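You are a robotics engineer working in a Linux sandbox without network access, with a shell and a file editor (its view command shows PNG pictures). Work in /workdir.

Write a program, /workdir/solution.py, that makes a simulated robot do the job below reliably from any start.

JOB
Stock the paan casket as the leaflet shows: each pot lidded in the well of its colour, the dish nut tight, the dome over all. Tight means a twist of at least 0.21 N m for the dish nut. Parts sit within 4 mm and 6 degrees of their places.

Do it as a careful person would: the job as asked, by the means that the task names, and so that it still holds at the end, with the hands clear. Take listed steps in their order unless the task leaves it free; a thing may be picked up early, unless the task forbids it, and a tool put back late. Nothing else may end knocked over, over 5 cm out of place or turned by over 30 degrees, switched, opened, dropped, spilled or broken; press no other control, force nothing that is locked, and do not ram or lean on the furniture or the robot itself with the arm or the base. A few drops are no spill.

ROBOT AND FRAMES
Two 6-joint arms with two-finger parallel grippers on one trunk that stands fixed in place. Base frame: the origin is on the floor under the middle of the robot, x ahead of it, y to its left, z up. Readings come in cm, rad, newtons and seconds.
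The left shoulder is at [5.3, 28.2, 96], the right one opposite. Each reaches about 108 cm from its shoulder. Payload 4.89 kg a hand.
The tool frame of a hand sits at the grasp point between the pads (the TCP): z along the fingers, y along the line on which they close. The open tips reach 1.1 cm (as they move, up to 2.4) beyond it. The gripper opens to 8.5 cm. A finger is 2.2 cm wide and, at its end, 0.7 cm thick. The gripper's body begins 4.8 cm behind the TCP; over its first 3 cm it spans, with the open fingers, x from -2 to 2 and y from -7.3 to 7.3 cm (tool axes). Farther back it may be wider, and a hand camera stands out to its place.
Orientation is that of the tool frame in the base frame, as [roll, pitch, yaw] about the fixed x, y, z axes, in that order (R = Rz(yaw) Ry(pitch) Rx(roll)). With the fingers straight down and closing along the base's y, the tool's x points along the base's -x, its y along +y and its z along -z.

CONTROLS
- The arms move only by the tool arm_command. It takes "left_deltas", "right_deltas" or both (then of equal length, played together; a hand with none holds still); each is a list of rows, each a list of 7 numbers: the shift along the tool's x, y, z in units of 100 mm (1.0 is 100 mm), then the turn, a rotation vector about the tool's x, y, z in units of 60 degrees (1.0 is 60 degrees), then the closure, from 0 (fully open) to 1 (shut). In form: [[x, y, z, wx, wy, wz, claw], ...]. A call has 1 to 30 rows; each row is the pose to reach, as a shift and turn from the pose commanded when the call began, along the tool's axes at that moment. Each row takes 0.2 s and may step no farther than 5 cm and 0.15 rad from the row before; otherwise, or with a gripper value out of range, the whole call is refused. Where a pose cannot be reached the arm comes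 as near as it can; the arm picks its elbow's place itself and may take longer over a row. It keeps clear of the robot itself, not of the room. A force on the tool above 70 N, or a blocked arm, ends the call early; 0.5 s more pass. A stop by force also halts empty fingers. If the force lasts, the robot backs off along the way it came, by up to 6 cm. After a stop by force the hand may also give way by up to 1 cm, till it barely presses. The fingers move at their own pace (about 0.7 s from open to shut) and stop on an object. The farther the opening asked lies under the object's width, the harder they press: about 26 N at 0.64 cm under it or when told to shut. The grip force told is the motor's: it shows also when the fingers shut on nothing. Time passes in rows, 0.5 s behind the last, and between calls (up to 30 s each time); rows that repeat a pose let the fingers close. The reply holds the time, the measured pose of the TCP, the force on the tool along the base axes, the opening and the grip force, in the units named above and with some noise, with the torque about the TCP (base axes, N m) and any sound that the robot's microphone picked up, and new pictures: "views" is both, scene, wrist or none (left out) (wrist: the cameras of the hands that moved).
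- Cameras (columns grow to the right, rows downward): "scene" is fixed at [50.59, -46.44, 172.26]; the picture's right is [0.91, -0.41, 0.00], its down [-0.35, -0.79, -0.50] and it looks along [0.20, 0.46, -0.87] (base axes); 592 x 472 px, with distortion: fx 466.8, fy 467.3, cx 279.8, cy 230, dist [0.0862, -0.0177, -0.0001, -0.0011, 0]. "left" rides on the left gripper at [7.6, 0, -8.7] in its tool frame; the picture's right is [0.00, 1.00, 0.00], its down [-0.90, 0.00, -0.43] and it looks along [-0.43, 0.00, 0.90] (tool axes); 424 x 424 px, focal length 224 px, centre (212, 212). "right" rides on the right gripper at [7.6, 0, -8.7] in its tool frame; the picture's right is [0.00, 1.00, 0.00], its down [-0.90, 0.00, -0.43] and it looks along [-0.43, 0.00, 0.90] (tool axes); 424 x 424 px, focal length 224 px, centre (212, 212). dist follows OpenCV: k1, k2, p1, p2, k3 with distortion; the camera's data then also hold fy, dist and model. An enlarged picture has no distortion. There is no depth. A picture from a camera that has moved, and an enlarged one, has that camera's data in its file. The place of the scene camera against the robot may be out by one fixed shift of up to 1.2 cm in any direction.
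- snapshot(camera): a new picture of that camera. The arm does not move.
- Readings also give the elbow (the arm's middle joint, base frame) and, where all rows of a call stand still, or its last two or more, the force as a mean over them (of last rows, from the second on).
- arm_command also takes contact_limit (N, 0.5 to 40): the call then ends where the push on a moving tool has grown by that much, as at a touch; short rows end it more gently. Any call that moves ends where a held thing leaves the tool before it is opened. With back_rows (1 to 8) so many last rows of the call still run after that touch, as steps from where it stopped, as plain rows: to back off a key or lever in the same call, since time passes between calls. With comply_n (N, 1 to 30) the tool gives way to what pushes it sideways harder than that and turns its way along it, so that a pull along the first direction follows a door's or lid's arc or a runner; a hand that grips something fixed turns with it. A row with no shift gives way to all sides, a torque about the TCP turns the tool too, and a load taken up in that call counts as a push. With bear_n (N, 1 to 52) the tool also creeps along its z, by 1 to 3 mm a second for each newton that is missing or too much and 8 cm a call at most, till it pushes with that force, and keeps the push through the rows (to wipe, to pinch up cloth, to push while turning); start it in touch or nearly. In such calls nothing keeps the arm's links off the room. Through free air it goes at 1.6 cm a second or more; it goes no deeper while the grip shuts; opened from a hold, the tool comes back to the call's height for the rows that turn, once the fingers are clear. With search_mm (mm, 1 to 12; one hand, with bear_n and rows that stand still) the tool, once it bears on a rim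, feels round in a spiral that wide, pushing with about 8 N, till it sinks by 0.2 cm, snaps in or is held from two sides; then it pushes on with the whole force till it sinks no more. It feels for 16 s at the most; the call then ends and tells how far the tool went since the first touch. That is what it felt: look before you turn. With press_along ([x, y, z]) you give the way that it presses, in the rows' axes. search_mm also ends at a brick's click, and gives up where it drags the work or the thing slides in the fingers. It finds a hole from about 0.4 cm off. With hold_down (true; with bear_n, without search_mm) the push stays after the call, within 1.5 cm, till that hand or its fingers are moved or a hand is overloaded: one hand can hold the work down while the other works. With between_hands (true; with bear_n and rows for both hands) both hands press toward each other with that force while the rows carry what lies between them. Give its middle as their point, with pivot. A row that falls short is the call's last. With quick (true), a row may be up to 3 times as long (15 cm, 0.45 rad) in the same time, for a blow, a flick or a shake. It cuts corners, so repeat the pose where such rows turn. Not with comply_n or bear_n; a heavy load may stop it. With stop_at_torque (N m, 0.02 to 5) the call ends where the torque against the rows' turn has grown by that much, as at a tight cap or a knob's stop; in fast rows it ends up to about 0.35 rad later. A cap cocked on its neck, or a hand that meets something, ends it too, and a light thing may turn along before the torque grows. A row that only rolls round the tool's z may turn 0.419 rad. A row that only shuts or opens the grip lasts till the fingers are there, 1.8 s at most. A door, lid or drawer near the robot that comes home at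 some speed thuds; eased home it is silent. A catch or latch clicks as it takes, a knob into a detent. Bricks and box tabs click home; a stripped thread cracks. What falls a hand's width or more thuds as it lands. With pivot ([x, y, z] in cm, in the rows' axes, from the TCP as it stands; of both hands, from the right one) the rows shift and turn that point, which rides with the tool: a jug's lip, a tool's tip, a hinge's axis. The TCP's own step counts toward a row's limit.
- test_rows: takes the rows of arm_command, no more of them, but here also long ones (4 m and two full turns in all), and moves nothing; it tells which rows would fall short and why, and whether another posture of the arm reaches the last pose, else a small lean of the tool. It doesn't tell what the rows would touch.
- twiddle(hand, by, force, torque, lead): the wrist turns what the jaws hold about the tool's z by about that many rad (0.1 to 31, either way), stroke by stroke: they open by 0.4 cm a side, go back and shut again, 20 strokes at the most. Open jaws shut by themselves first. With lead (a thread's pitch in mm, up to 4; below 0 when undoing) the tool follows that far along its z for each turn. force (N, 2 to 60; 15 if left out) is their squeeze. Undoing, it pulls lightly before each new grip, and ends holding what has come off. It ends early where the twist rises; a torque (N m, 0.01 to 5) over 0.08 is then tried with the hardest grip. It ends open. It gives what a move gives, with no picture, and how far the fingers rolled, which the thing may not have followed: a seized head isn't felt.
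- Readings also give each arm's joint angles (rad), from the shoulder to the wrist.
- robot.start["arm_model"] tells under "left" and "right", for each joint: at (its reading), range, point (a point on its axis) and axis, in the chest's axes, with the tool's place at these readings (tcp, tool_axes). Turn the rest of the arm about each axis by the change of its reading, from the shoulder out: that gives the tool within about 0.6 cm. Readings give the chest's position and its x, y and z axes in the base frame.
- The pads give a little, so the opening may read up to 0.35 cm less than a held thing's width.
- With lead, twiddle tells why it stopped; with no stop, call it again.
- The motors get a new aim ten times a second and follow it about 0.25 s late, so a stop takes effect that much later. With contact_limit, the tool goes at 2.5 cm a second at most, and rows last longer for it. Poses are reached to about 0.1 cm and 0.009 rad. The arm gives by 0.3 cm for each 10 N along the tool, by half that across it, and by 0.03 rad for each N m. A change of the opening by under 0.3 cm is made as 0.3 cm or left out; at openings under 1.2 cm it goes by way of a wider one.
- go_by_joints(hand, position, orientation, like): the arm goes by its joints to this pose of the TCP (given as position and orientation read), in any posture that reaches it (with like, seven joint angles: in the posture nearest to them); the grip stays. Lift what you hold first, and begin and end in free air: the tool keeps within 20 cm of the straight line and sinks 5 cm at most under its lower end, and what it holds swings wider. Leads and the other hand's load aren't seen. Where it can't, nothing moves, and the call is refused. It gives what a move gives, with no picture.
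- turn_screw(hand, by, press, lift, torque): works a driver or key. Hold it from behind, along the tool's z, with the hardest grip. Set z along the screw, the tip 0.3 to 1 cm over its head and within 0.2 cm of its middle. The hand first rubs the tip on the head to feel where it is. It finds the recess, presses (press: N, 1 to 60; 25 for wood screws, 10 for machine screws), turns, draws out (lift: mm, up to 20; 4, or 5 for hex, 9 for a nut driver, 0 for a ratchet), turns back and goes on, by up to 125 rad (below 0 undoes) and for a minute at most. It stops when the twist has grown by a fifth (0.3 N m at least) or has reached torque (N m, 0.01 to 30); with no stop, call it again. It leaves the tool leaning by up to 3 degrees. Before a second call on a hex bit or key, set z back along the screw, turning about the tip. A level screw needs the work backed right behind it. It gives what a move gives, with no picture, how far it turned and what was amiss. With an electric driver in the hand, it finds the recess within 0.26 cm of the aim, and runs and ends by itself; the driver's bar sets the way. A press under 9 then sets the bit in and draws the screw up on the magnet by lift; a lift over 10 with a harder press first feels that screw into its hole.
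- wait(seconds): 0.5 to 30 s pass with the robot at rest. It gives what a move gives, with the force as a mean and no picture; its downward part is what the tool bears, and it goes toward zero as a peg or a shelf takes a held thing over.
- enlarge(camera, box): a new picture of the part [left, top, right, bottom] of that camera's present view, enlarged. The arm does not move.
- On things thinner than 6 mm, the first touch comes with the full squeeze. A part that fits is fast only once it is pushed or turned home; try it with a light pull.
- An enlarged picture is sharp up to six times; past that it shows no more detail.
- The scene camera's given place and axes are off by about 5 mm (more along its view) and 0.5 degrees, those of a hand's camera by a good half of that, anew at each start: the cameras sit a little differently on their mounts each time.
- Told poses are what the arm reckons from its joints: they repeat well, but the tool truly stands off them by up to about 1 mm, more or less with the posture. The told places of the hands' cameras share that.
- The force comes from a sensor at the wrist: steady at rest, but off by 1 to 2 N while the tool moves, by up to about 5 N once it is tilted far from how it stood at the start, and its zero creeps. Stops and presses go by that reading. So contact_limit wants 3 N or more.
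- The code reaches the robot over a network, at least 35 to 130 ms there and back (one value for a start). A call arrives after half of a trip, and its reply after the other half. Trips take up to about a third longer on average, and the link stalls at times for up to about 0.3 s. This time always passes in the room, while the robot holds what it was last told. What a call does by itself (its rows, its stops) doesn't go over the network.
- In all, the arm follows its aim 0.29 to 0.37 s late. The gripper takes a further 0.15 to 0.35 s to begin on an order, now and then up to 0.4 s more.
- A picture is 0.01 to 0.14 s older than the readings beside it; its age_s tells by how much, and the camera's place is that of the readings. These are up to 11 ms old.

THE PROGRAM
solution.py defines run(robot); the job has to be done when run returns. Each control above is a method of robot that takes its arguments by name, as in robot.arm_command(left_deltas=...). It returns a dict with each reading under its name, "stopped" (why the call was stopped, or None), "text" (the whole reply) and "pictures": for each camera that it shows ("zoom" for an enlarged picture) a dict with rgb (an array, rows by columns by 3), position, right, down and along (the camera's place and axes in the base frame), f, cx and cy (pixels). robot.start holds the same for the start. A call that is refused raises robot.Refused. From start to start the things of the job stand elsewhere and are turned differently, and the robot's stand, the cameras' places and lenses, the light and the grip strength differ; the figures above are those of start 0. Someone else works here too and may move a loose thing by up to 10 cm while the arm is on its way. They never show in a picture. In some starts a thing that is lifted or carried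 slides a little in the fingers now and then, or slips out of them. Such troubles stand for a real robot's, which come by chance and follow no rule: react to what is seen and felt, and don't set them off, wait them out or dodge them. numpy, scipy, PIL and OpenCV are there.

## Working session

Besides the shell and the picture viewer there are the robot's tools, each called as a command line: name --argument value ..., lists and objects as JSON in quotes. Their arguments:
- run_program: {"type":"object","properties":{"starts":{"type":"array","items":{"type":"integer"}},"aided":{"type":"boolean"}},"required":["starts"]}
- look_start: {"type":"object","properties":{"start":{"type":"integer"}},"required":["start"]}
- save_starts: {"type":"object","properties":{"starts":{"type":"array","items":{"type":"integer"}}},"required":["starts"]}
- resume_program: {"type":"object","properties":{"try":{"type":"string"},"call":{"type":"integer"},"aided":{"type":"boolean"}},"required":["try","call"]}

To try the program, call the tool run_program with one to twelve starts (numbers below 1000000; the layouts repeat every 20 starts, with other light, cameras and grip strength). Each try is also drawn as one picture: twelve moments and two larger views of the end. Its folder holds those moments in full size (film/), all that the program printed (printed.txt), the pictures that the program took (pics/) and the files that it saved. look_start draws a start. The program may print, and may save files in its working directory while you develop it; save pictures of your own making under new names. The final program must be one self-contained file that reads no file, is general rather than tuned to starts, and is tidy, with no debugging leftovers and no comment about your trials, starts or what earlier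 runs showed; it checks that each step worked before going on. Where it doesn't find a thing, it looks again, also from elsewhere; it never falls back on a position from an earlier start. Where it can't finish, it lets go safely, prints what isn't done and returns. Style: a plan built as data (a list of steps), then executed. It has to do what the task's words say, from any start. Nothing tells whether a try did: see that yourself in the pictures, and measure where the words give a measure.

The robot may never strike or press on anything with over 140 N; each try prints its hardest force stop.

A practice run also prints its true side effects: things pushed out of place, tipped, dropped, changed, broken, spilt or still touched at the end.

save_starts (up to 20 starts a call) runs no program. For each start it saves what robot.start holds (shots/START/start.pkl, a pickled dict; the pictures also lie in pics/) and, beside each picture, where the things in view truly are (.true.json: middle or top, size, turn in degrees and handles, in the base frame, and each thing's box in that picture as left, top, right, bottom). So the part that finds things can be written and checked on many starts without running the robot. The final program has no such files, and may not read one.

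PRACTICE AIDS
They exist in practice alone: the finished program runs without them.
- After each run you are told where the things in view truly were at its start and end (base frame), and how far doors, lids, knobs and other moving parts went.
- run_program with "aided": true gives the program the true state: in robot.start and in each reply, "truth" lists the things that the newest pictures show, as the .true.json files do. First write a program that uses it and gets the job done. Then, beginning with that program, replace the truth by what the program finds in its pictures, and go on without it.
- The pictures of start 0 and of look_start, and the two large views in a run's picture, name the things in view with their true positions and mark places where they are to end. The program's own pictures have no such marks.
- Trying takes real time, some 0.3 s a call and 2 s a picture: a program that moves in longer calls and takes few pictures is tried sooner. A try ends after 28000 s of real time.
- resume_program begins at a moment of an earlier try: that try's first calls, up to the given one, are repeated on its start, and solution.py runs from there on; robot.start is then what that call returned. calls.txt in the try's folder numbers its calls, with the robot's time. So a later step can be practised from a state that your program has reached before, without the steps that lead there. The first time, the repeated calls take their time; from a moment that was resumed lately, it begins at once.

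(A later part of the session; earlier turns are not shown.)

```bash
cd /workdir/dev; sed -n 278,495p p4_job.py
```

```text
    def changes(self):
        """Looks again as for the reference picture; gives what may be a missing part where the two differ."""
        (arm, before), found = self.reference, []
        self.travel(arm, before.hand, OPEN)
        view = arm.view()
        for shape in self.lacking():
            for spot in changed_spots(view, before, shape, self.table, 5):
                close = self.close_up(arm, Thing(shape, spot), 3.5)
                fits = any_way_fits(close, shape, spot, self.things(), self.table, 1.2 * shape.radius ** 0.7 + 0.7)
                found.append(likeliest(close, fits, self.things(), self.table))
        return apart(sorted([thing for thing in found if thing.score > 0.2], key=lambda t: -t.score))

    def searches(self):
        """Gives lists of what may be parts, from ever more thorough looks, first where one went astray."""
        def sweep(ahead, aside, yaw, lean):
            return apart([thing for arm in self.arms for thing in self.scan(
                arm, self.home + [ahead, aside * arm.sign, 0], yaw * arm.sign, lean)])

        point = self.astray
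        if self.reference:
            yield self.changes()
        if point is not None:
            arm = self.nearest_first(point)[0]
            yield self.scan(arm, point, arm.aim(point), 5)
        for look in (-8, 30, 0, 5), (-8, 30, 35, 18), (-5, 6, -20, 8), (-12, 42, -30, 0), (0, 34, 60, 10):
            yield sweep(*look)
        for yaw in range(0, 360, 36) if self.reference else ():
            yield [Thing(self.lacking()[0], self.tray.at(3) + 5.5 * heading(yaw))]

    def take_stock(self):
        """Finds every part that isn't seated."""
        searches = self.searches()
        while self.lacking():
            self.guesses = []
            guesses = next(searches, None)
            if guesses is None:
                raise Trouble("not found: " + ", ".join(shape.name for shape in self.lacking()))
            self.guesses = sorted(guesses, key=lambda t: (t.shape is not DOME, t.score < SURE, -t.middle[1]))
            while self.guesses and self.lacking():
                thing = self.inspect(self.guesses[0])
                del self.guesses[0]
                if thing:
                    self.loose.append(thing)
            for thing in sorted(self.loose, key=lambda t: t.score):
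                if self.missing(thing.shape) < 0:
                    self.loose.remove(thing)
        self.guesses, self.astray = [], None

    def pairs(self, seats):
        """The loose parts that belong to these free seats, as (part, seat); pots go by their colours."""
        parts = [thing for thing in self.loose if thing.shape is seats[0].shape]
        if seats[0].shape is not POT:
            return [(part, min(seats, key=lambda seat: norm(self.tray.seated(seat).middle - part.middle)))
                    for part in parts]
        errors = [(sum(norm(pot.colour - self.tray.colour[seat.well]) ** 2 for pot, seat in zip(order, seats)), order)
                  for order in itertools.permutations(parts)]
        return list(zip(min(errors, key=lambda pair: pair[0])[1], seats))

    # ---- planning a part's way

    def best_placing(self, arm, load, opening, target, room, near=None):
        """The cost and the pose of the best way to set the load down as the target stands, and to open so far."""
        above = (self.table + CARRY - target.bottom) * UP
        aside = flat(target.middle - self.tray.middle)
        first = bearing(aside) if norm(aside) > 1 else arm.aim(target.middle)
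        options = []
        for pose in placings(load, target, first):
            spare = min(arm.spare(pose), arm.spare(pose.shifted(above)))
            if spare > 0.4:
                yaw = abs(arm.yaw_and_lean(pose)[0] - arm.aim(pose.tcp))
                options.append((0.003 * yaw + (0.02 * pose.turn_from(near) if near else 0) + 0.3 / spare, pose))

        def narrowness(pose):
            cost = 0
            for share in (0, 0.2, 0.45, 1):
                if cost < np.inf:
                    gap = room.clearance(arm, pose.shifted(share * above), opening, enough=1.0)
                    cost = max(cost, tightness(gap, 1.0))
            return cost

        return cheapest(options, narrowness)

    def best_grasp(self, arm, part, seat, near=None):
        """The cost and the best grasp that can seat the part; with no seat, the one that rights it most."""
        room, onward, options = self.room(part), {}, []
        if part.tilt < 4:
            part = replace(part, axes=np.eye(3))
        floor = max(part.bottom, self.table + BOARD) if 4 <= part.tilt < 80 else min(part.bottom, self.table + BOARD)
        for grip in part.shape.grips[:1 if seat else None]:
            for grasp in grasps(arm, part, grip, floor + 0.13):
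                pose = grasp.pose
                spare = min(arm.spare(pose), arm.spare(pose.back(9)))
                if spare > 0.6:
                    wanted, possible = righting_lean(pose.take(part))
                    slant, yaw = angle(pose.axes[:, 2], -UP), abs(arm.yaw_and_lean(pose)[0] - arm.aim(pose.tcp))
                    cost = 0.03 * abs(grasp.lean) if seat else 0.05 * abs(wanted - possible) + 0.01 * abs(possible)
                    cost += 0.02 * slant + 0.004 * yaw + 0.7 / grasp.bite + 0.5 / spare + 2 * abs(pose.axes[2, 1])
                    cost += 2 * sum(norm(pose.tcp - old.tcp) < 1 and pose.turn_from(old) < 20 for old in self.missed)
                    options.append((cost + (0.02 * pose.turn_from(near) if near else 0), grasp))

        def surcharge(grasp):
            if seat and grasp.lean not in onward:
                onward[grasp.lean] = self.best_placing(
                    arm, grasp.pose.take(part), grasp.grip.width + RELEASE, self.tray.seated(seat), room)[0]
            cost = onward.get(grasp.lean, 0)
            for back, opening, wanted in ((0, grasp.opening, 1.2), (4, grasp.opening, 1.5), (9, grasp.opening, 2.0),
                                          (0, grasp.grip.width, 0.3)):
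                if cost < np.inf:
                    gap = room.clearance(arm, grasp.pose.back(back), opening, enough=wanted)
                    cost += tightness(gap, wanted) / (1 + back / 4)
            return cost

        return cheapest(options, surcharge)

    def free_spots(self, shape):
        """Points of the table or a board where a part may be stood: where one stood level, or between the boards."""
        spots = [flat(part.middle) + part.bottom * UP for part in self.vacated
                 if part.tilt < 3 and part.bottom < self.table + BOARD + 0.3 and part.shape.radius > shape.radius - 1]
        if shape in SMALL:
            front = min(thing.middle[0] for thing in (*self.things(), *self.vacated))
            spots += [np.array([x, self.home[1] + aside, self.table])
                      for x in np.arange(front + 2, self.home[0] + 8, 3) for aside in (-6, 0, 6)]
        margin = 2.5 if shape in SMALL else 0.5
        return [spot for spot in spots if not any(overlap(Thing(shape, spot), old, margin) for old in self.things())]

    # ---- taking and setting down

    def approach(self, grasp):
        """Feels its way down from over a grasp, and shuts the fingers."""
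        arm, pose, width = grasp.arm, grasp.pose, grasp.grip.width
        self.missed.append(pose)
        if not arm.glide(pose.back(1.8), 0.5, contact_limit=6):
            arm.glide(pose, 0.22, contact_limit=3.5)
        if arm.stopped and (pose.tcp - arm.pose.tcp) @ pose.axes[:, 2] > 0.6:
            raise Trouble("the fingers met something on their way")
        if arm.stopped:
            arm.glide(arm.pose.back(0.12 + tip_reach(width) - tip_reach(arm.opening)), 0.3)
        arm.set_opening(0)
        if not -0.5 < arm.opening - width < 0.35:
            arm.set_opening(max(arm.opening, width) + grasp.grip.slack)
            raise Trouble(f"the fingers didn't close on a part {width} cm wide")
        self.missed.pop()

    def pick(self, part, grasp, seat):
        """Takes the part, after looks from right over the grasp, and lifts it."""
        arm = grasp.arm
        self.take_reference(arm, part)
        for _ in range(3):
            self.travel(arm, grasp.pose.back(9), grasp.opening)
            seen = self.look_at(arm, part)[1]
            self.lose(part)
            if seen.score < (0.3 if alike(seen, part, 0.5) else SURE):
                raise Trouble(f"the {part.shape.name} isn't where it was")
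            self.loose.append(part := seen)
            grasp = self.best_grasp(arm, part, seat, grasp.pose)[1]
            if grasp is None:
                raise Trouble(f"the {part.shape.name} can't be taken as it lies")
            if norm(grasp.pose.back(9).tcp - arm.pose.tcp) < 2 and grasp.pose.turn_from(arm.pose) < 12:
                break
        self.travel(arm, grasp.pose.back(7), grasp.opening)
        self.lose(part)
        self.approach(grasp)
        self.vacated.append(part)
        load, squared = arm.pose.take(part), [1, 0, 1]
        arm.load = replace(load, middle=load.middle * squared, axes=swing(load.axis, load.axis * squared) @ load.axes)
        arm.grip = grasp.grip
        self.rise(arm)
        self.look_at_load(arm)

    def tray_vantage(self, arm, above):
        """A pose near `above` from which the camera sees enough of the tray past the load."""
        room, options = self.room(), []
        axis = arm.load.middle @ above.axes.T + above.tcp
        for yaw, aside in itertools.product(range(-135, 136, 45), (0, 4, 8, 12)):
            axes = turn(UP, yaw) @ above.axes
            pose = Pose(axis - axes @ arm.load.middle - aside * unit(flat(axes[:, 0])), axes)
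            if arm.spare(pose) > 0.3:
                options.append((0.01 * abs(yaw) + 0.06 * aside, pose))

        def hindrance(pose):
            if norm(pose.tcp - above.tcp) > 0.01 and room.clearance(arm, pose, arm.opening, arm.load) < 1.2:
                return np.inf
            return 15 * max(0.0, 0.38 - arm.sight(pose, self.blockers(arm, pose, self.tray)).share(self.tray))

        return cheapest(options, hindrance)[1] or above

    def line_up(self, arm, seat):
        """Brings the load right over its seat, by fresh looks at both; gives the pose that seats it."""
        goal, tray_steady = None, False
        for _ in range(8):
            target = self.tray.seated(seat)
            goal = self.best_placing(arm, arm.load, arm.grip.width + RELEASE, target, self.room(), goal)[1]
            if goal is None:
                if not self.bring_tray_near():
                    raise Trouble(f"the {seat.shape.name} can't be set down as it is held")
                tray_steady = False
                continue
            above = goal.shifted((self.table + CARRY - target.bottom) * UP)
            self.travel(arm, above if tray_steady else self.tray_vantage(arm, above))
            before = arm.load
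            if not self.look_at_load(arm):
                raise Trouble(f"the {seat.shape.name} doesn't show in the fingers")
            if tray_steady:
                if norm(arm.load.middle - before.middle) < 0.2 and angle(arm.load.axis, before.axis) < 3:
                    return goal.shifted(goal.axes @ (before.middle - arm.load.middle) / 2)
            elif self.look_at_tray(arm):
                tray_steady = norm(self.tray.seated(seat).middle - target.middle) < 1
            else:
                self.find_tray()
        raise Trouble(f"the {seat.shape.name} doesn't come to rest over its place")

    def lower(self, arm, goal, seat):
        """Lowers the load till it bears. Where it stops short, feels round for the post or pushes on gently."""
        guide, beyond = seat.entry - seat.height, goal.shifted(-0.5 * UP)
        if not arm.glide(goal.shifted((guide + 0.7) * UP), 0.5, contact_limit=6):
            arm.glide(beyond, 0.15, contact_limit=4)
        arm.check_load()
        short = arm.pose.tcp[2] - goal.tcp[2]
```

```bash
cd /workdir/dev; cat p1_geometry.py
```

```text
"""Stock the paan casket: pots into their wells, lids, leaf dish, nut, dome.

Every part is a turned shape, so one edge fitter finds them all in the hand cameras' pictures.
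Lengths are in cm, angles in degrees unless a name says otherwise.
"""
import itertools
from copy import copy
from dataclasses import dataclass, field, replace
from functools import lru_cache

import cv2
import numpy as np
from numpy.lib.stride_tricks import sliding_window_view
from scipy.spatial.transform import Rotation

UP = np.array([0.0, 0.0, 1.0])
FINGERS_DOWN = np.diag([-1.0, 1.0, -1.0])


class Trouble(Exception):
    """A step didn't work as planned."""


# ---------------------------------------------------------------- geometry

def norm(v):
    return np.linalg.norm(v, axis=-1)


def unit(v):
    v = np.asarray(v, float)
    return v / np.maximum(norm(v), 1e-9)[..., None]


def flat(v):
    return v * [1, 1, 0]


def wrap(degrees):
    return (degrees + 180) % 360 - 180


def bearing(v):
    return np.degrees(np.arctan2(v[1], v[0]))


def heading(degrees):
    a = np.radians(degrees)
    return np.stack([np.cos(a), np.sin(a), 0 * a], -1)


def angle(a, b):
    return np.degrees(np.arccos(np.clip(unit(a) @ unit(b), -1, 1)))


def spin(vector):
    return Rotation.from_rotvec(vector).as_matrix()


def turn(axis, degrees):
    return spin(unit(axis) * np.radians(degrees))


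def swing(a, b):
    """The shortest rotation that takes direction a to direction b."""
    axis = np.cross(a, b)
    return turn(axis if norm(axis) > 1e-6 else np.cross(a, [0.6, 0.8, 0.0]), angle(a, b))


def directions(limit, step):
    """Unit vectors about `step` apart that lean up to `limit` from the vertical."""
    found = []
    for lean in np.arange(0, limit + 1, step):
        count = max(1, round(360 * np.sin(np.radians(lean)) / step))
        found += [turn(heading(a), lean) @ UP for a in np.arange(count) * 360 / count]
    return found


class Shape:
    """A solid of revolution. Its outline is a list of (radius, height, marks).

    Marks: 'e' the corner shows as a ring-shaped edge; and for the face up to the next corner:
    's' its silhouette shows, 'm' it is bare metal, 'c' it carries the part's colour.
    The first grip is the one that seats the part; the others serve to right it when it has fallen.
    """

    def __init__(self, name, count, outline, *grips):
        self.name, self.count, self.grips = name, count, grips
        self.marks = [corner[2] for corner in outline]
        self.start = np.array([corner[:2] for corner in outline], float)
        self.radius, self.height = self.start.max(axis=0)
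        self.start[:, 1] -= self.height / 2
        self.run = np.roll(self.start, -1, axis=0) - self.start
        self.size = np.hypot(*self.start.T).max()
        self.cloud = self.surface(0.3 + self.size / 20)

    def marked(self, mark):
        return [i for i, marks in enumerate(self.marks) if mark in marks]

    @staticmethod
    def ring(radius, height, spacing):
        count = max(8, int(2 * np.pi * radius / spacing))
        out = heading((np.arange(count) + 0.5) * 360 / count)
        return radius * out + height * UP, np.cross(UP, out)

    def edges(self, eye, spacing):
        """Points on the rings and silhouettes as seen from `eye`, and the edges' directions."""
        found = [self.ring(*self.start[i], spacing) for i in self.marked("e")]
        for i in self.marked("s"):
            (r, z), (dr, dz) = self.start[i], self.run[i]
            cosine = (r * dz + dr * (eye[2] - z)) / (dz * np.hypot(eye[0], eye[1]) + 1e-9)
            if abs(cosine) < 1:
                count = max(1, int(np.hypot(dr, dz) / spacing))
                t = ((np.arange(count) + 0.5) / count)[:, None]
                for side in (-1, 1):
                    out = heading(bearing(eye) + side * np.degrees(np.arccos(cosine)))
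                    line = dr * out + dz * UP
                    found.append((r * out + z * UP + t * line, np.tile(unit(line), (count, 1))))
        return [np.concatenate(part) for part in zip(*found)]

    def surface(self, spacing, mark=""):
        """Points spread over the faces that bear this mark (all faces if none is given)."""
        rings = [np.zeros((0, 3))]
        for i in self.marked(mark):
            count = int(np.ceil(norm(self.run[i]) / spacing))
            steps = (np.arange(count) + (0.5 if mark else 0.0)) / count
            rings += [self.ring(*(self.start[i] + t * self.run[i]), spacing)[0] for t in steps]
        return np.concatenate(rings)

    def hides(self, points, eye):
        """Tells for each point whether the solid lies between it and the eye."""
        ray = unit(eye - points)
        (r, z), (dr, dz) = self.start.T, self.run.T
        dz = np.where(np.abs(dz) < 1e-3, 1e-3, dz)
        share, rate = (points[:, 2:] - z) / dz, ray[:, 2:] / dz
        a = (ray[:, :2] ** 2).sum(1)[:, None] - (dr * rate) ** 2
        b = (points[:, :2] * ray[:, :2]).sum(1)[:, None] - (r + dr * share) * dr * rate
        c = (points[:, :2] ** 2).sum(1)[:, None] - (r + dr * share) ** 2
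        hit = False
        with np.errstate(invalid="ignore", divide="ignore"):
            root = np.sqrt(b * b - a * c)
            for t in ((root - b) / a, (-root - b) / a):
                hit = hit | (t > 0.06) & (t < norm(eye - points)[:, None]) & (np.abs(share + t * rate - 0.5) <= 0.5)
        return hit.any(axis=1)

    def depth(self, axis):
        """How far the solid reaches below its middle when its axis points this way."""
        return (self.start[:, 0] * np.hypot(axis[0], axis[1]) - self.start[:, 1] * axis[2]).max()


SLIGHT = (0, 10, -10, 20, -20, 30, -30)
STEEP = SLIGHT + (45, -45, 60, -60)
ANY_WAY = tuple(range(-180, 180, 15))


@dataclass(frozen=True)
class Grip:
    """A round stretch of a part for the pads: its width and its ends.

    The tips may not pass the height `limit`, the hand `leans` so from the part's axis,
    and the fingers come down wider by `slack`.
    """
    width: float
    low: float
    high: float
    limit: float = None
    leans: tuple = ANY_WAY
    slack: float = 0.9


POT = Shape("pot", 5, [
    (0, 0, ""), (1.8, 0, ""), (1.99, 0.2, "esc"), (1.99, 2.92, ""), (2.02, 2.92, "em"), (2.03, 3.4, "em"),
    (1.76, 3.4, "e"), (1.76, 2.4, ""), (0, 2.4, "")],
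    Grip(4.05, 1.7, 3.4, 1.4, STEEP, 1.4), Grip(4.0, 1.2, 2.4))
LID = Shape("lid", 5, [
    (0, 0, "m"), (1.5, 0, "esm"), (1.68, 0.6, "m"), (2.07, 0.6, "em"), (2.08, 0.8, "em"), (0.45, 1.2, "m"),
    (0.67, 1.45, "sm"), (0.67, 2.3, "em"), (0, 2.5, "")],
    Grip(1.34, 1.45, 2.3, 1.27, STEEP, 1.4), Grip(4.16, 0.6, 0.8), Grip(3.3, 0.0, 0.6, 0.57, (180, 170, -170)))
NUT = Shape("nut", 1, [
    (0.42, 0, "em"), (0.8, 0, "esm"), (0.8, 0.42, "m"), (1.3, 0.48, ""), (1.38, 0.56, "esm"), (1.38, 1.3, ""),
    (1.31, 1.4, "em"), (0.42, 1.4, "e")],
    Grip(2.8, 0.5, 1.3, -0.6, STEEP, 1.4), Grip(2.8, 0.5, 1.3))
DISH = Shape("dish", 1, [
    (0.43, 0, ""), (5.0, 0, ""), (5.8, 1.04, "em"), (4.9, 0.28, "em"), (1.08, 0.28, "es"), (1.08, 1.6, "e"),
    (0.43, 1.6, "e")],
    Grip(2.16, 0.55, 1.6, 0.45, SLIGHT, 1.4))
DOME = Shape("dome", 1, [
    (0, 0, ""), (7.76, 0, "es"), (7.83, 6.72, "esm"), (7.52, 7.7, "sm"), (6.4, 9.0, "sm"), (4.8, 10.1, "sm"),
    (2.8, 10.7, "m"), (1.29, 10.95, "e"), (0.6, 11.4, ""), (0.6, 11.8, ""), (1.08, 12.2, "es"), (1.08, 13.55, "e"),
    (0, 14.1, "")],
    Grip(2.16, 12.0, 13.55, 11.4, SLIGHT, 1.4))
TRAY = Shape("tray", 1, [
    (0, 0, ""), (8.1, 0, ""), (8.68, 1.8, "em"), (8.25, 1.8, "em"), (7.9, 0.5, "e"), (1.07, 0.5, "e"),
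    (0.58, 1.3, "s"), (0.58, 5.55, ""), (1.09, 6.12, "e"), (1.1, 6.42, "e"), (0.38, 6.42, "s"), (0.38, 9.1, ""),
    (0.3, 9.3, "e"), (0, 9.3, "")],
    Grip(2.18, 5.3, 6.4, 4.5, SLIGHT, 1.4))
WELL = Shape("well", 5, [
    (0, 0, ""), (2.38, 0, "ec"), (2.41, 0.7, "ec"), (2.22, 0.7, "c"), (2.13, 0.53, "ec"), (2.12, 0.02, ""),
    (0, 0.02, "")])
SMALL = (POT, LID, NUT)
PARTS = (DOME, DISH, *SMALL)


@dataclass(frozen=True)
class Seat:
    """A part's place: its foot's height over the tray's foot, there and where it meets its guide."""
    shape: Shape
    height: float
    entry: float
    well: int = None


WELLS = [Seat(WELL, 0.5, 0.5, k) for k in range(5)]
POT_SEATS = [Seat(POT, 0.5, 1.2, k) for k in range(5)]
LID_SEATS = [Seat(LID, 3.33, 3.9, k) for k in range(5)]
DISH_SEAT = Seat(DISH, 6.38, 9.3)
NUT_STARTED = Seat(NUT, 8.75, 9.3)
NUT_HOME = Seat(NUT, 7.98, 9.3)
DOME_SEAT = Seat(DOME, 0.42, 1.8)

WELL_CIRCLE = 4.89      # from the post to the middle of a well
THREAD_PITCH = 1.25     # mm
BOARD = 0.8             # thickness of the boards that the parts lie on or lean against


@dataclass(eq=False)
class Thing:
    """A shape at a pose (its middle and its axes); `score` tells how well a picture bore it out.

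    A pot has its `colour`. The tray has the colours of its wells, and the seats that are filled as `cargo`.
    """
    shape: Shape
    middle: np.ndarray
    axes: np.ndarray = field(default_factory=lambda: np.eye(3))
    score: float = 0.0
    colour: np.ndarray = None
    cargo: tuple = ()

    @property
    def axis(self):
        return self.axes[:, 2]

    @property
    def tilt(self):
        return angle(self.axis, UP)

    @property
    def bottom(self):
        return self.middle[2] - self.shape.depth(self.axis)

    @property
    def top(self):
        return self.middle[2] + self.shape.depth(-self.axis)

    def at(self, height):
        """The point on the axis at this height above the foot."""
        return self.middle + (height - self.shape.height / 2) * self.axis

    def inward(self, points):
        return (points - self.middle) @ self.axes

    def outward(self, points):
        return points @ self.axes.T + self.middle

    def seated(self, seat):
        """The part of this seat as it would sit on this tray."""
        aside = 0 if seat.well is None else WELL_CIRCLE * self.axes @ heading(72.0 * seat.well)
        return Thing(seat.shape, self.at(seat.height + seat.shape.height / 2) + aside)

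    def solids(self):
        return [self, *map(self.seated, [*WELLS, *self.cargo] if self.shape is TRAY else [])]


@dataclass(frozen=True, eq=False)
class Pose:
    """A place of the TCP with the tool's axes."""
    tcp: np.ndarray
    axes: np.ndarray

    def shifted(self, by):
        return Pose(self.tcp + by, self.axes)

    def back(self, length):
        return self.shifted(-length * self.axes[:, 2])

    def take(self, thing):
        """The thing in the tool's frame."""
        return replace(thing, middle=(thing.middle - self.tcp) @ self.axes, axes=self.axes.T @ thing.axes)

    def carry(self, thing):
        """A thing given in the tool's frame, in the base frame."""
        return replace(thing, middle=self.tcp + self.axes @ thing.middle, axes=self.axes @ thing.axes)

    def turn_from(self, other):
        return np.degrees(np.arccos(np.clip((np.sum(self.axes * other.axes) - 1) / 2, -1, 1)))


def attitude(yaw, lean=0.0):
    """Tool axes with the fingers down, the camera looking along `yaw`, and the tips leaning that way."""
    return turn(UP, yaw) @ turn([0, -1, 0], lean) @ FINGERS_DOWN


def tip_reach(opening):
    """How far the finger tips reach beyond the TCP; the linkage swings them forward as they close."""
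    return np.sqrt(5.75 ** 2 - (opening / 2 - 0.55) ** 2) - 3.3


@lru_cache
def hand_boxes(opening):
    """Boxes (low and high corners, tool axes) round the finger tips, the linkage, the body and the camera."""
    half, tip = opening / 2, tip_reach(opening)
    finger = np.array([[[-1.1, half, tip - 1.4], [1.1, half + 0.85, tip]],
                       [[-1.1, half, tip - 3.0], [1.1, half + 1.3, tip - 1.4]],
                       [[-1.4, half, tip - 3.8], [1.4, half + 2.0, tip - 3.0]],
                       [[-2.0, half, tip - 5.8], [2.0, half + 2.8, tip - 3.8]],
                       [[-0.8, half, tip - 5.2], [0.8, min(half + 3.9, 7.5), tip - 3.5]],
                       [[-2.0, 0.6 * half, -6.0], [2.0, min(half + 5.0, 7.5), tip - 5.2]]])
    fingers = np.stack([finger, np.sort(finger * [1, -1, 1], axis=1)], axis=1).reshape(-1, 2, 3)
    body = [[[-2.0, -7.3, -9.5], [2.0, 7.3, -5.2]], [[-4.2, -4.5, -24.0], [4.2, 4.5, -7.8]],
            [[2.0, -2.6, -13.5], [10.3, 2.6, -7.3]]]
    return np.concatenate([fingers, body])


def hand_hides(points, eye, opening):
    """Tells for points in tool axes whether the hand lies between them and its camera."""
    boxes = hand_boxes(opening)[:-1]
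    t = (boxes[None] - points[:, None, None]) / (eye - points + 1e-9)[:, None, None]
    enter, leave = t.min(axis=2).max(axis=2), t.max(axis=2).min(axis=2)
    return ((enter < leave) & (leave > 0) & (enter < 1)).any(axis=1)
```

```bash
cd /workdir/dev; cat p2_vision.py
```

```text
# ---------------------------------------------------------------- vision

PICTURE = 424           # pixels to a side
SURE = 0.47             # a fit with this score is believed
CELL = 0.2              # of the grid in which the table is searched for colours and changes


class Sight:
    """What a hand camera can see from one pose of its hand."""

    def __init__(self, eye, axes, focal, centre, hand, opening, blockers):
        self.eye, self.axes, self.focal, self.centre = eye, axes, focal, centre
        self.hand, self.opening, self.blockers = hand, opening, blockers

    def behind(self, blockers):
        """The same, with these solids in the way."""
        other = copy(self)
        other.blockers = blockers
        return other

    def project(self, points):
        local = (points - self.eye) @ self.axes
        return self.focal * local[..., :2] / np.maximum(local[..., 2:], 0.1) + self.centre

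    def on_level(self, pixels, height):
        rays = np.concatenate([(pixels - self.centre) / self.focal, np.ones_like(pixels[..., :1])], -1) @ self.axes.T
        return self.eye + rays * (height - self.eye[2]) / np.minimum(rays[..., 2:], -0.05)

    def scale(self, point):
        """Pixels to the cm at this point."""
        return self.focal / max((point - self.eye) @ self.axes[:, 2], 1.0)

    def inside(self, points):
        pixels = self.project(points)
        return ((pixels > 2) & (pixels < PICTURE - 3)).all(axis=-1)

    def shows(self, points, solids=()):
        """Tells which points lie in the picture, hidden neither by the hand nor by solids."""
        tcp, axes = self.hand.tcp, self.hand.axes
        seen = self.inside(points) & ~hand_hides((points - tcp) @ axes, (self.eye - tcp) @ axes, self.opening)
        rays = unit(points - self.eye)
        for solid in (*solids, *self.blockers):
            near = seen & (norm(np.cross(rays, solid.middle - self.eye)) < solid.shape.size)
            if near.any():
                seen[near] = ~solid.shape.hides(solid.inward(points[near]), solid.inward(self.eye))
        return seen

    def share(self, thing):
        """How much of the thing's widest ring would show but for the thing itself."""
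        ring = Shape.ring(*thing.shape.start[thing.shape.start[:, 0].argmax()], thing.shape.radius / 5)[0]
        return self.shows(thing.outward(ring)).mean()


class View(Sight):
    """A sight with its white-balanced picture."""

    def __init__(self, rgb, *sight):
        super().__init__(*sight)
        self.rgb = np.float32(rgb)
        self.image = cv2.GaussianBlur(np.log(self.rgb + 25), (0, 0), 0.7)

    def spacing(self, thing):
        return max(thing.shape.size / 30, 3 / self.scale(thing.middle))

    def sample(self, image, pixels):
        grid = pixels.reshape(len(pixels), -1, 2).astype(np.float32)
        values = cv2.remap(image, grid, None, cv2.INTER_LINEAR, borderMode=cv2.BORDER_REPLICATE)
        return values.reshape(pixels.shape[:-1] + image.shape[2:])

    def edges(self, thing, spacing):
        """The visible edge points of a thing, their pixels and the edges' normals in the picture."""
        solids, points, lines = thing.solids(), [], []
        for solid in solids:
            local, along = solid.shape.edges(solid.inward(self.eye), spacing)
            points.append(solid.outward(local))
            lines.append(along @ solid.axes.T)
        points, lines = np.concatenate(points), np.concatenate(lines)
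        seen = self.shows(points, solids)
        points, lines = points[seen], lines[seen]
        pixels = self.project(points)
        along = self.project(points + 0.01 * lines) - pixels
        long = norm(along) > 0.004 * self.scale(thing.middle)
        return points[long], pixels[long], unit(along[long])[:, ::-1] * [1, -1]

    def colours(self, thing, mark, solids=None):
        """The colours of the visible faces that bear this mark."""
        points = thing.outward(thing.shape.surface(thing.shape.size / 12, mark))
        points = points[self.shows(points, solids or [thing])]
        return self.sample(self.rgb, self.project(points)).astype(float) if len(points) else np.zeros((0, 3))

    def colour(self, thing, solids=None):
        """A pot's or a well's colour as a point of the hue plane, or nothing where too little shows."""
        colours = self.colours(thing, "c", solids)
        if len(colours) < 12:
            return None
        shares = colours / (colours.sum(axis=1, keepdims=True) + 15)
        chroma = np.median(shares @ [[1, 0], [-0.5, 0.866], [-0.5, -0.866]], axis=0)
        return chroma * norm(chroma) / (norm(chroma) ** 2 + 0.06 ** 2)

    def edge_peaks(self, pixels, normals, reach):
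        """Along each normal: the offsets of the picture's edges within `reach` pixels, and their clarity."""
        offsets = np.arange(-np.ceil(reach) - 2, np.ceil(reach) + 3)
        across = pixels[:, None] + offsets[:, None] * normals[:, None]
        along = normals[:, None, ::-1] * [1, -1]
        strips = [self.sample(self.image, across + k * along) for k in (-1.5, 0, 1.5)]
        mean = sum(strips) / 3
        slope = norm(mean[:, 2:] - mean[:, :-2]) / 2
        skew = norm(strips[2] - strips[0])[:, 2:-2] / 3
        before, peak, after = slope[:, :-2], slope[:, 1:-1], slope[:, 2:]
        crest = (peak >= before) & (peak > after)
        shift = np.where(crest, (after - before) / (2 * (2 * peak - before - after) + 1e-9), 0)
        clarity = crest * peak ** 2 / (peak ** 2 + (3 * skew) ** 2 + 0.025 ** 2)
        return offsets[2:-2] + shift, clarity, peak

    def edge_field(self, point, half, step):
        """Edge directions in a small picture that looks straight at a point, `step` cm to the pixel."""
        axes = swing(self.axes[:, 2], point - self.eye) @ self.axes
        grid = np.arange(-half, half + 1) * step
        points = point + grid[None, :, None] * axes[:, 0] + grid[:, None, None] * axes[:, 1]
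        smooth = cv2.GaussianBlur(self.image, (0, 0), max(0.3, 0.5 * step * self.scale(point)))
        gy, gx = np.gradient(self.sample(smooth, self.project(points)), axis=(0, 1))
        xx, yy, xy = [cv2.GaussianBlur((a * b).sum(-1), (0, 0), 0.8) for a, b in ((gx, gx), (gy, gy), (gx, gy))]
        return axes, np.stack([xx - yy, 2 * xy], -1) / (xx + yy + 0.06 ** 2)[..., None]


def search(view, guesses, spread, keep=4):
    """Slides each guessed pose across the picture by up to `spread`; gives those that match best."""
    point, shape = guesses[0].middle, guesses[0].shape
    step = max(shape.size / 28, 0.9 / view.scale(point))
    slide = int(np.ceil(spread / step))
    half = slide + int(1.35 * shape.size / step) + 4
    axes, directions_seen = view.edge_field(point, half, step)
    windows = sliding_window_view(directions_seen, (2 * slide + 1,) * 2, axis=(0, 1))
    distance, found = norm(point - view.eye), []
    for guess in guesses:
        points, pixels, normals = view.edges(guess, 2.5 * step)
        if len(points) < 12:
            continue
        ends = view.on_level(pixels + normals[:, ::-1] * [1, -1], points[:, 2:])
        local = (np.stack([points, ends]) - view.eye) @ axes
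        first, second = local[..., :2] / local[..., 2:] * distance / step
        dx, dy = unit(second - first).T
        column, row = np.clip(np.round(first).astype(int) + half - slide, 0, len(windows) - 1).T
        match = np.einsum("nk,nkij->ij", np.stack([dy * dy - dx * dx, -2 * dx * dy], 1), windows[row, column])
        down, right = np.array(np.unravel_index(match.argmax(), match.shape)) - slide
        shift = step * (right * axes[:, 0] + down * axes[:, 1])
        ray = guess.middle + shift - view.eye
        middle = view.eye + ray * (guess.middle[2] - view.eye[2]) / ray[2]
        found.append(replace(guess, middle=middle, score=match.max() / (len(points) + 15)))
    best = []
    for thing in sorted(found, key=lambda t: -t.score):
        if len(best) < keep and not any(alike(thing, other) for other in best):
            best.append(thing)
    return best


def alike(a, b, gap=0.5):
    return a.shape is b.shape is not TRAY and norm(a.middle - b.middle) < gap and angle(a.axis, b.axis) < 15


def edge_equations(view, thing, width):
    """Matches the thing's edges to the picture's; gives points, gradients (px/cm), offsets (px), weights."""
    points, pixels, normals = view.edges(thing, view.spacing(thing))
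    if len(points) < 8:
        return np.zeros((0, 3)), np.zeros((0, 3)), np.zeros(0), np.zeros(0)
    offsets, clarity, strength = view.edge_peaks(pixels, normals, 2.5 * width)
    weights = clarity * np.exp(-0.5 * (offsets / width) ** 2)
    pick = np.arange(len(points)), (weights * np.sqrt(strength)).argmax(axis=1)
    local = (points - view.eye) @ view.axes
    slant = -(normals * local[:, :2]).sum(1, keepdims=True) / local[:, 2:]
    gradient = (view.focal / local[:, 2:] * np.hstack([normals, slant])) @ view.axes.T
    return points, gradient, offsets[pick], weights[pick]


def widths(view, thing, rough):
    """Ever narrower bands (px) in which edges are matched."""
    scale = view.scale(thing.middle)
    return np.geomspace(max(1.5, rough * scale), 1.0, 7)


def refine(view, thing, rough, firmness):
    """Fits the pose to the picture's edges. The guessed height counts with this firmness (1/cm)."""
    height = thing.middle[2]
    for width in widths(view, thing, rough):
        points, gradient, offsets, weights = edge_equations(view, thing, width)
        rows = np.hstack([gradient, np.cross(points - thing.middle, gradient)])
        weights = weights / (4 * width ** 2)
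        damping = np.diag([0.3, 0.3, 0.3 + firmness ** 2, *[1e9 if thing.shape is TRAY else 3.0] * 2, 3.0])
        pull = np.array([0, 0, firmness ** 2 * (height - thing.middle[2]), 0, 0, 0])
        step = np.linalg.solve(rows.T * weights @ rows + damping, rows.T @ (weights * offsets) + pull)
        thing = replace(thing, middle=thing.middle + step[:3], axes=spin(step[3:]) @ thing.axes)
    weights = support(view, thing)
    return replace(thing, score=weights.sum() / (len(weights) + 15))


def support(view, thing):
    """How clearly the picture shows each of the thing's visible edge points."""
    return edge_equations(view, thing, max(1.0, 0.025 * view.scale(thing.middle)))[3]


def best_fit(view, guesses, spread, keep=4, firmness=2.0):
    """The pose that the picture supports best, starting from guesses that are within `spread`."""
    rough = guesses[0].shape.size / 28
    fits = [refine(view, thing, rough, firmness) for thing in search(view, guesses, spread, keep)]
    if not fits:
        return replace(guesses[0], score=0.0)
    best = max(fits, key=lambda t: t.score)
    if best.score > 0.25:
        for stretch in (-0.025, 0.025) if best.score > 0.55 else (-0.055, -0.025, 0.025, 0.055):
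            deeper = replace(best, middle=best.middle + stretch * (best.middle - view.eye))
            if abs(deeper.middle[2] - best.middle[2]) * firmness < 2:
                fits.append(refine(view, deeper, rough / 2, firmness))
    return max(fits, key=lambda t: t.score)


def nearby(thing):
    """The thing's pose and some that are turned a little from it."""
    if thing.shape is TRAY:
        return [replace(thing, axes=turn(UP, yaw) @ thing.axes) for yaw in (0, -6, 6)]
    step = 12 if thing.shape in SMALL else 4
    return [replace(thing, axes=thing.axes @ swing(UP, axis)) for axis in directions(step, step)]


def track(view, thing, spread, firmness):
    """The pose of a known thing that may have moved by up to `spread`."""
    fits = best_fit(view, nearby(thing), spread, 2, firmness), refine(view, thing, thing.shape.size / 28, firmness)
    return max(fits, key=lambda t: t.score)


def resting(view, shape, point, table, any_way=False, cargo=()):
    """Poses in which a part may rest on the table or a board, along the line of sight to a point."""
    if shape is TRAY:
        poses = [(turn(UP, yaw), 0.0) for yaw in range(0, 360 if 0 < len(cargo) < 10 else 72, 6)]
    else:
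        usual, most, step = {DISH: (10, 70, 10), DOME: (5, 40, 5), NUT: (180, 180, 15)}.get(shape, (30, 180, 15))
        limit = most if any_way else usual
        poses = [(swing(UP, axis), BOARD / 4) for axis in directions(limit, step)] + [(np.eye(3), BOARD)]
    pixel = view.project(point)
    return [Thing(shape, view.on_level(pixel, table + lift + shape.depth(axes[:, 2])), axes, cargo=cargo)
            for axes, lift in poses]


def white_point(rgb):
    """The camera's colour cast, taking the room to be grey on the whole."""
    colours = rgb[:250].reshape(-1, 3).astype(float)
    colours = colours[(colours.min(axis=1) > 30) & (colours.max(axis=1) < 245)]
    return np.median(colours / colours.mean(axis=1, keepdims=True), axis=0)


def metallic(colours, shape):
    """Tells which white-balanced colours look like this part's metal: copper or brass."""
    hue, saturation, _ = cv2.cvtColor(np.float32(colours / 255).reshape(1, -1, 3), cv2.COLOR_RGB2HSV)[0].T
    low, high, least = (12, 62, 0.3) if shape is DISH else (31, 66, 0.22)
    return ((hue > low) & (hue < high) & (saturation > least)).reshape(colours.shape[:-1])


def metal_share(view, thing):
    colours = view.colours(thing, "m")
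    return (metallic(colours, thing.shape) | (colours.min(axis=1) > 200)).mean() if len(colours) else 0.0


def level_grid(view, shape, table):
    """Points all over the view, at the height of the middle of a part that stands on the table."""
    middle = view.on_level(np.full(2, PICTURE / 2), table + min(shape.height / 2 + BOARD, 7.0))
    steps = np.arange(-50, 50, CELL)
    return middle + np.stack(np.meshgrid(steps, steps, [0.0], indexing="ij"), -1)[:, :, 0]


def densest(points, marked, shape, count):
    """The points of a grid round which most are marked, in a patch of this part's size."""
    across = 2 * int(shape.radius / CELL) + 3
    disc = cv2.getStructuringElement(cv2.MORPH_ELLIPSE, (across, across)).astype(np.float32)
    density = cv2.GaussianBlur(cv2.filter2D(marked.astype(np.float32), -1, disc / disc.sum()), (0, 0), across / 8)
    spots = []
    while len(spots) < count and density.max() > 0.04:
        spots.append(points[np.unravel_index(density.argmax(), density.shape)])
        density[norm(points - spots[-1]) < 1.4 * shape.radius] = 0
    return spots


def metal_spots(view, shape, table, count, taken=(), back=np.inf):
    """Places, nearer than `back`, where this part's metal shows beside the things `taken`."""
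    points = level_grid(view, shape, table)
    pixels = view.project(points)
    metal = metallic(view.sample(view.rgb, pixels), shape) & view.inside(points) & (points[..., 0] < back)
    metal[metal] = view.shows(view.on_level(pixels[metal], table), taken)
    return densest(points, metal, shape, count)


def changed_spots(view, before, shape, table, count):
    """Places that look unlike they did in an earlier picture from the same pose."""
    points, kernel = level_grid(view, shape, table), np.ones((3, 3), np.uint8)
    now, low, high = [sight.sample(image, sight.project(points)) for sight, image in (
        (view, view.image), (before, cv2.erode(before.image, kernel)), (before, cv2.dilate(before.image, kernel)))]
    changed = (np.maximum(now - high, low - now).max(axis=-1) > 0.1) & before.inside(points)
    changed[changed] = view.shows(points[changed])
    return densest(points, changed, shape, count)


def merit(view, thing):
    """Edge support, marked down where the thing doesn't show its metal or is mostly hidden."""
    return thing.score * min(1.0, 0.5 + metal_share(view, thing)) * min(1.0, 2 * view.share(thing))


def gain(view, thing, known):
    """By what length of edges (cm) the picture is better explained with the thing than by the known ones alone."""
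    def surplus(sight, solid):
        return (support(sight, solid) - 0.35).sum() * sight.spacing(solid)

    return surplus(view, thing) + sum(
        surplus(view.behind([thing]), other) - surplus(view.behind(()), other) for other in known)


def likeliest(view, fits, known, table):
    """The fit that adds most to the known things, with its merit as its score; one that adds little isn't sure."""
    near = [refine(view.behind(()), other, 0.1, 3.0) for other in known if overlap(fits[0], other, 4)]
    best = -np.inf, replace(fits[0], score=0.0)
    for thing in fits:
        if thing.bottom > table - 0.8 and not any(clash(thing, solid) for other in known for solid in other.solids()):
            score = merit(view, thing)
            worth = gain(view, thing, near) * score / max(thing.score, 0.01)
            if worth > best[0]:
                best = worth, replace(thing, score=score if worth > 2 * thing.shape.size else min(score, 0.4))
    return best[1]


def any_way_fits(view, shape, point, known, table, spread):
    """Fits of a part that lies any way round near the line of sight to a point, be it on top of known things."""
    heights = table + np.arange(0.3, 12, 0.5)
    ray = np.array([view.on_level(view.project(point), height) for height in heights])
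    floor = heights[view.shows(ray).argmax()] - 0.3
    lifts = (0, 2, 4) if any(overlap(Thing(shape, ray[4]), other, 1) for other in known) else (0,)
    return [best_fit(view, resting(view, shape, point, floor + lift, True), spread, 4, 0.7) for lift in lifts]


def identify(view, guess, shapes, known, table):
    """What the picture shows near the guess, be it another of these parts or one that lies another way round."""
    fits = [track(view, guess, 2.5, 0.7)]
    if fits[0].score < 0.62:
        fits += [fit for shape in shapes for fit in any_way_fits(view, shape, guess.middle, known, table, 2.5)]
    best = likeliest(view, fits, known, table)
    fits = [track(view, best, 0.5, 0.3)]
    if best.shape in SMALL:
        fits.append(track(view, replace(best, axes=best.axes @ FINGERS_DOWN), 1.5, 0.7))
    return likeliest(view, fits, known, table)


def overlap(a, b, margin=-0.7):
    return norm(flat(a.middle - b.middle)) < a.shape.radius + b.shape.radius + margin


def clash(a, b):
    """Tells whether two things would take the same room."""
    if TRAY in (a.shape, b.shape) or WELL in (a.shape, b.shape):
        return False
    return norm(a.middle - b.middle) < (0.7 * min(a.shape.radius, b.shape.radius))


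def find_large(view, shape, table, back=np.inf, cargo=()):
    """Looks through the whole picture for the tray, the dome or the dish; gives the likely finds."""
    fits = [best_fit(view, resting(view, shape, spot, table, cargo=cargo), 0.6 * shape.radius, 3)
            for spot in metal_spots(view, shape, table, 5, back=back)]
    fits = [replace(thing, score=merit(view, thing)) for thing in fits]
    return [thing for thing in sorted(fits, key=lambda t: -t.score)[:1] if thing.score > 0.33]


def find_small(view, shapes, table, taken, back, any_way):
    """Looks through the whole picture for pots, lids or the nut."""
    fits = []
    for spot in metal_spots(view, LID, table, 20, taken, back):
        for shape in shapes:
            thing = best_fit(view, resting(view, shape, spot, table, any_way), 1.8, 2)
            fits.append(replace(thing, score=merit(view, thing)))
    return apart([thing for thing in sorted(fits, key=lambda t: -t.score) if thing.score > 0.2], taken)


def apart(things, taken=()):
    """Those of the things that overlap neither an earlier one nor one that is taken."""
    found = []
    for thing in things:
        if not any(overlap(thing, other) for other in (*found, *taken)):
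            found.append(thing)
    return found


def mount_error(sightings):
    """From fits of the tray in several views: the camera's shift and turn in its own axes, and the misfit."""
    first, rows, values = sightings[0][1], [], []
    for view, tray in sightings:
        points, gradient, offsets, weights = edge_equations(view, tray, 1.0)
        fifths = round(bearing(first.axes.T @ tray.axes[:, 0]) / 72)
        common = replace(first, axes=first.axes @ turn(UP, 72 * fifths)).outward(tray.inward(points))
        scale = np.sqrt(weights / weights.sum()) / view.scale(tray.middle)
        rows.append(scale[:, None] * np.hstack([
            -gradient @ view.axes, -np.cross(points - view.eye, gradient) @ view.axes,
            gradient, np.cross(points - tray.middle, gradient)[:, 2:]]))
        values.append(scale * (offsets + (gradient * (points - common)).sum(axis=1)))
    rows, values = np.concatenate(rows), np.concatenate(values)
    prior = np.diag((0.002 / np.array([0.3] * 3 + [0.006] * 3 + [10.0] * 4)) ** 2)
    step = np.linalg.solve(rows.T @ rows + prior, rows.T @ values)
    return step[:3], step[3:6], first.middle + step[6:9], norm(rows @ step - values) / np.sqrt(len(sightings))
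```

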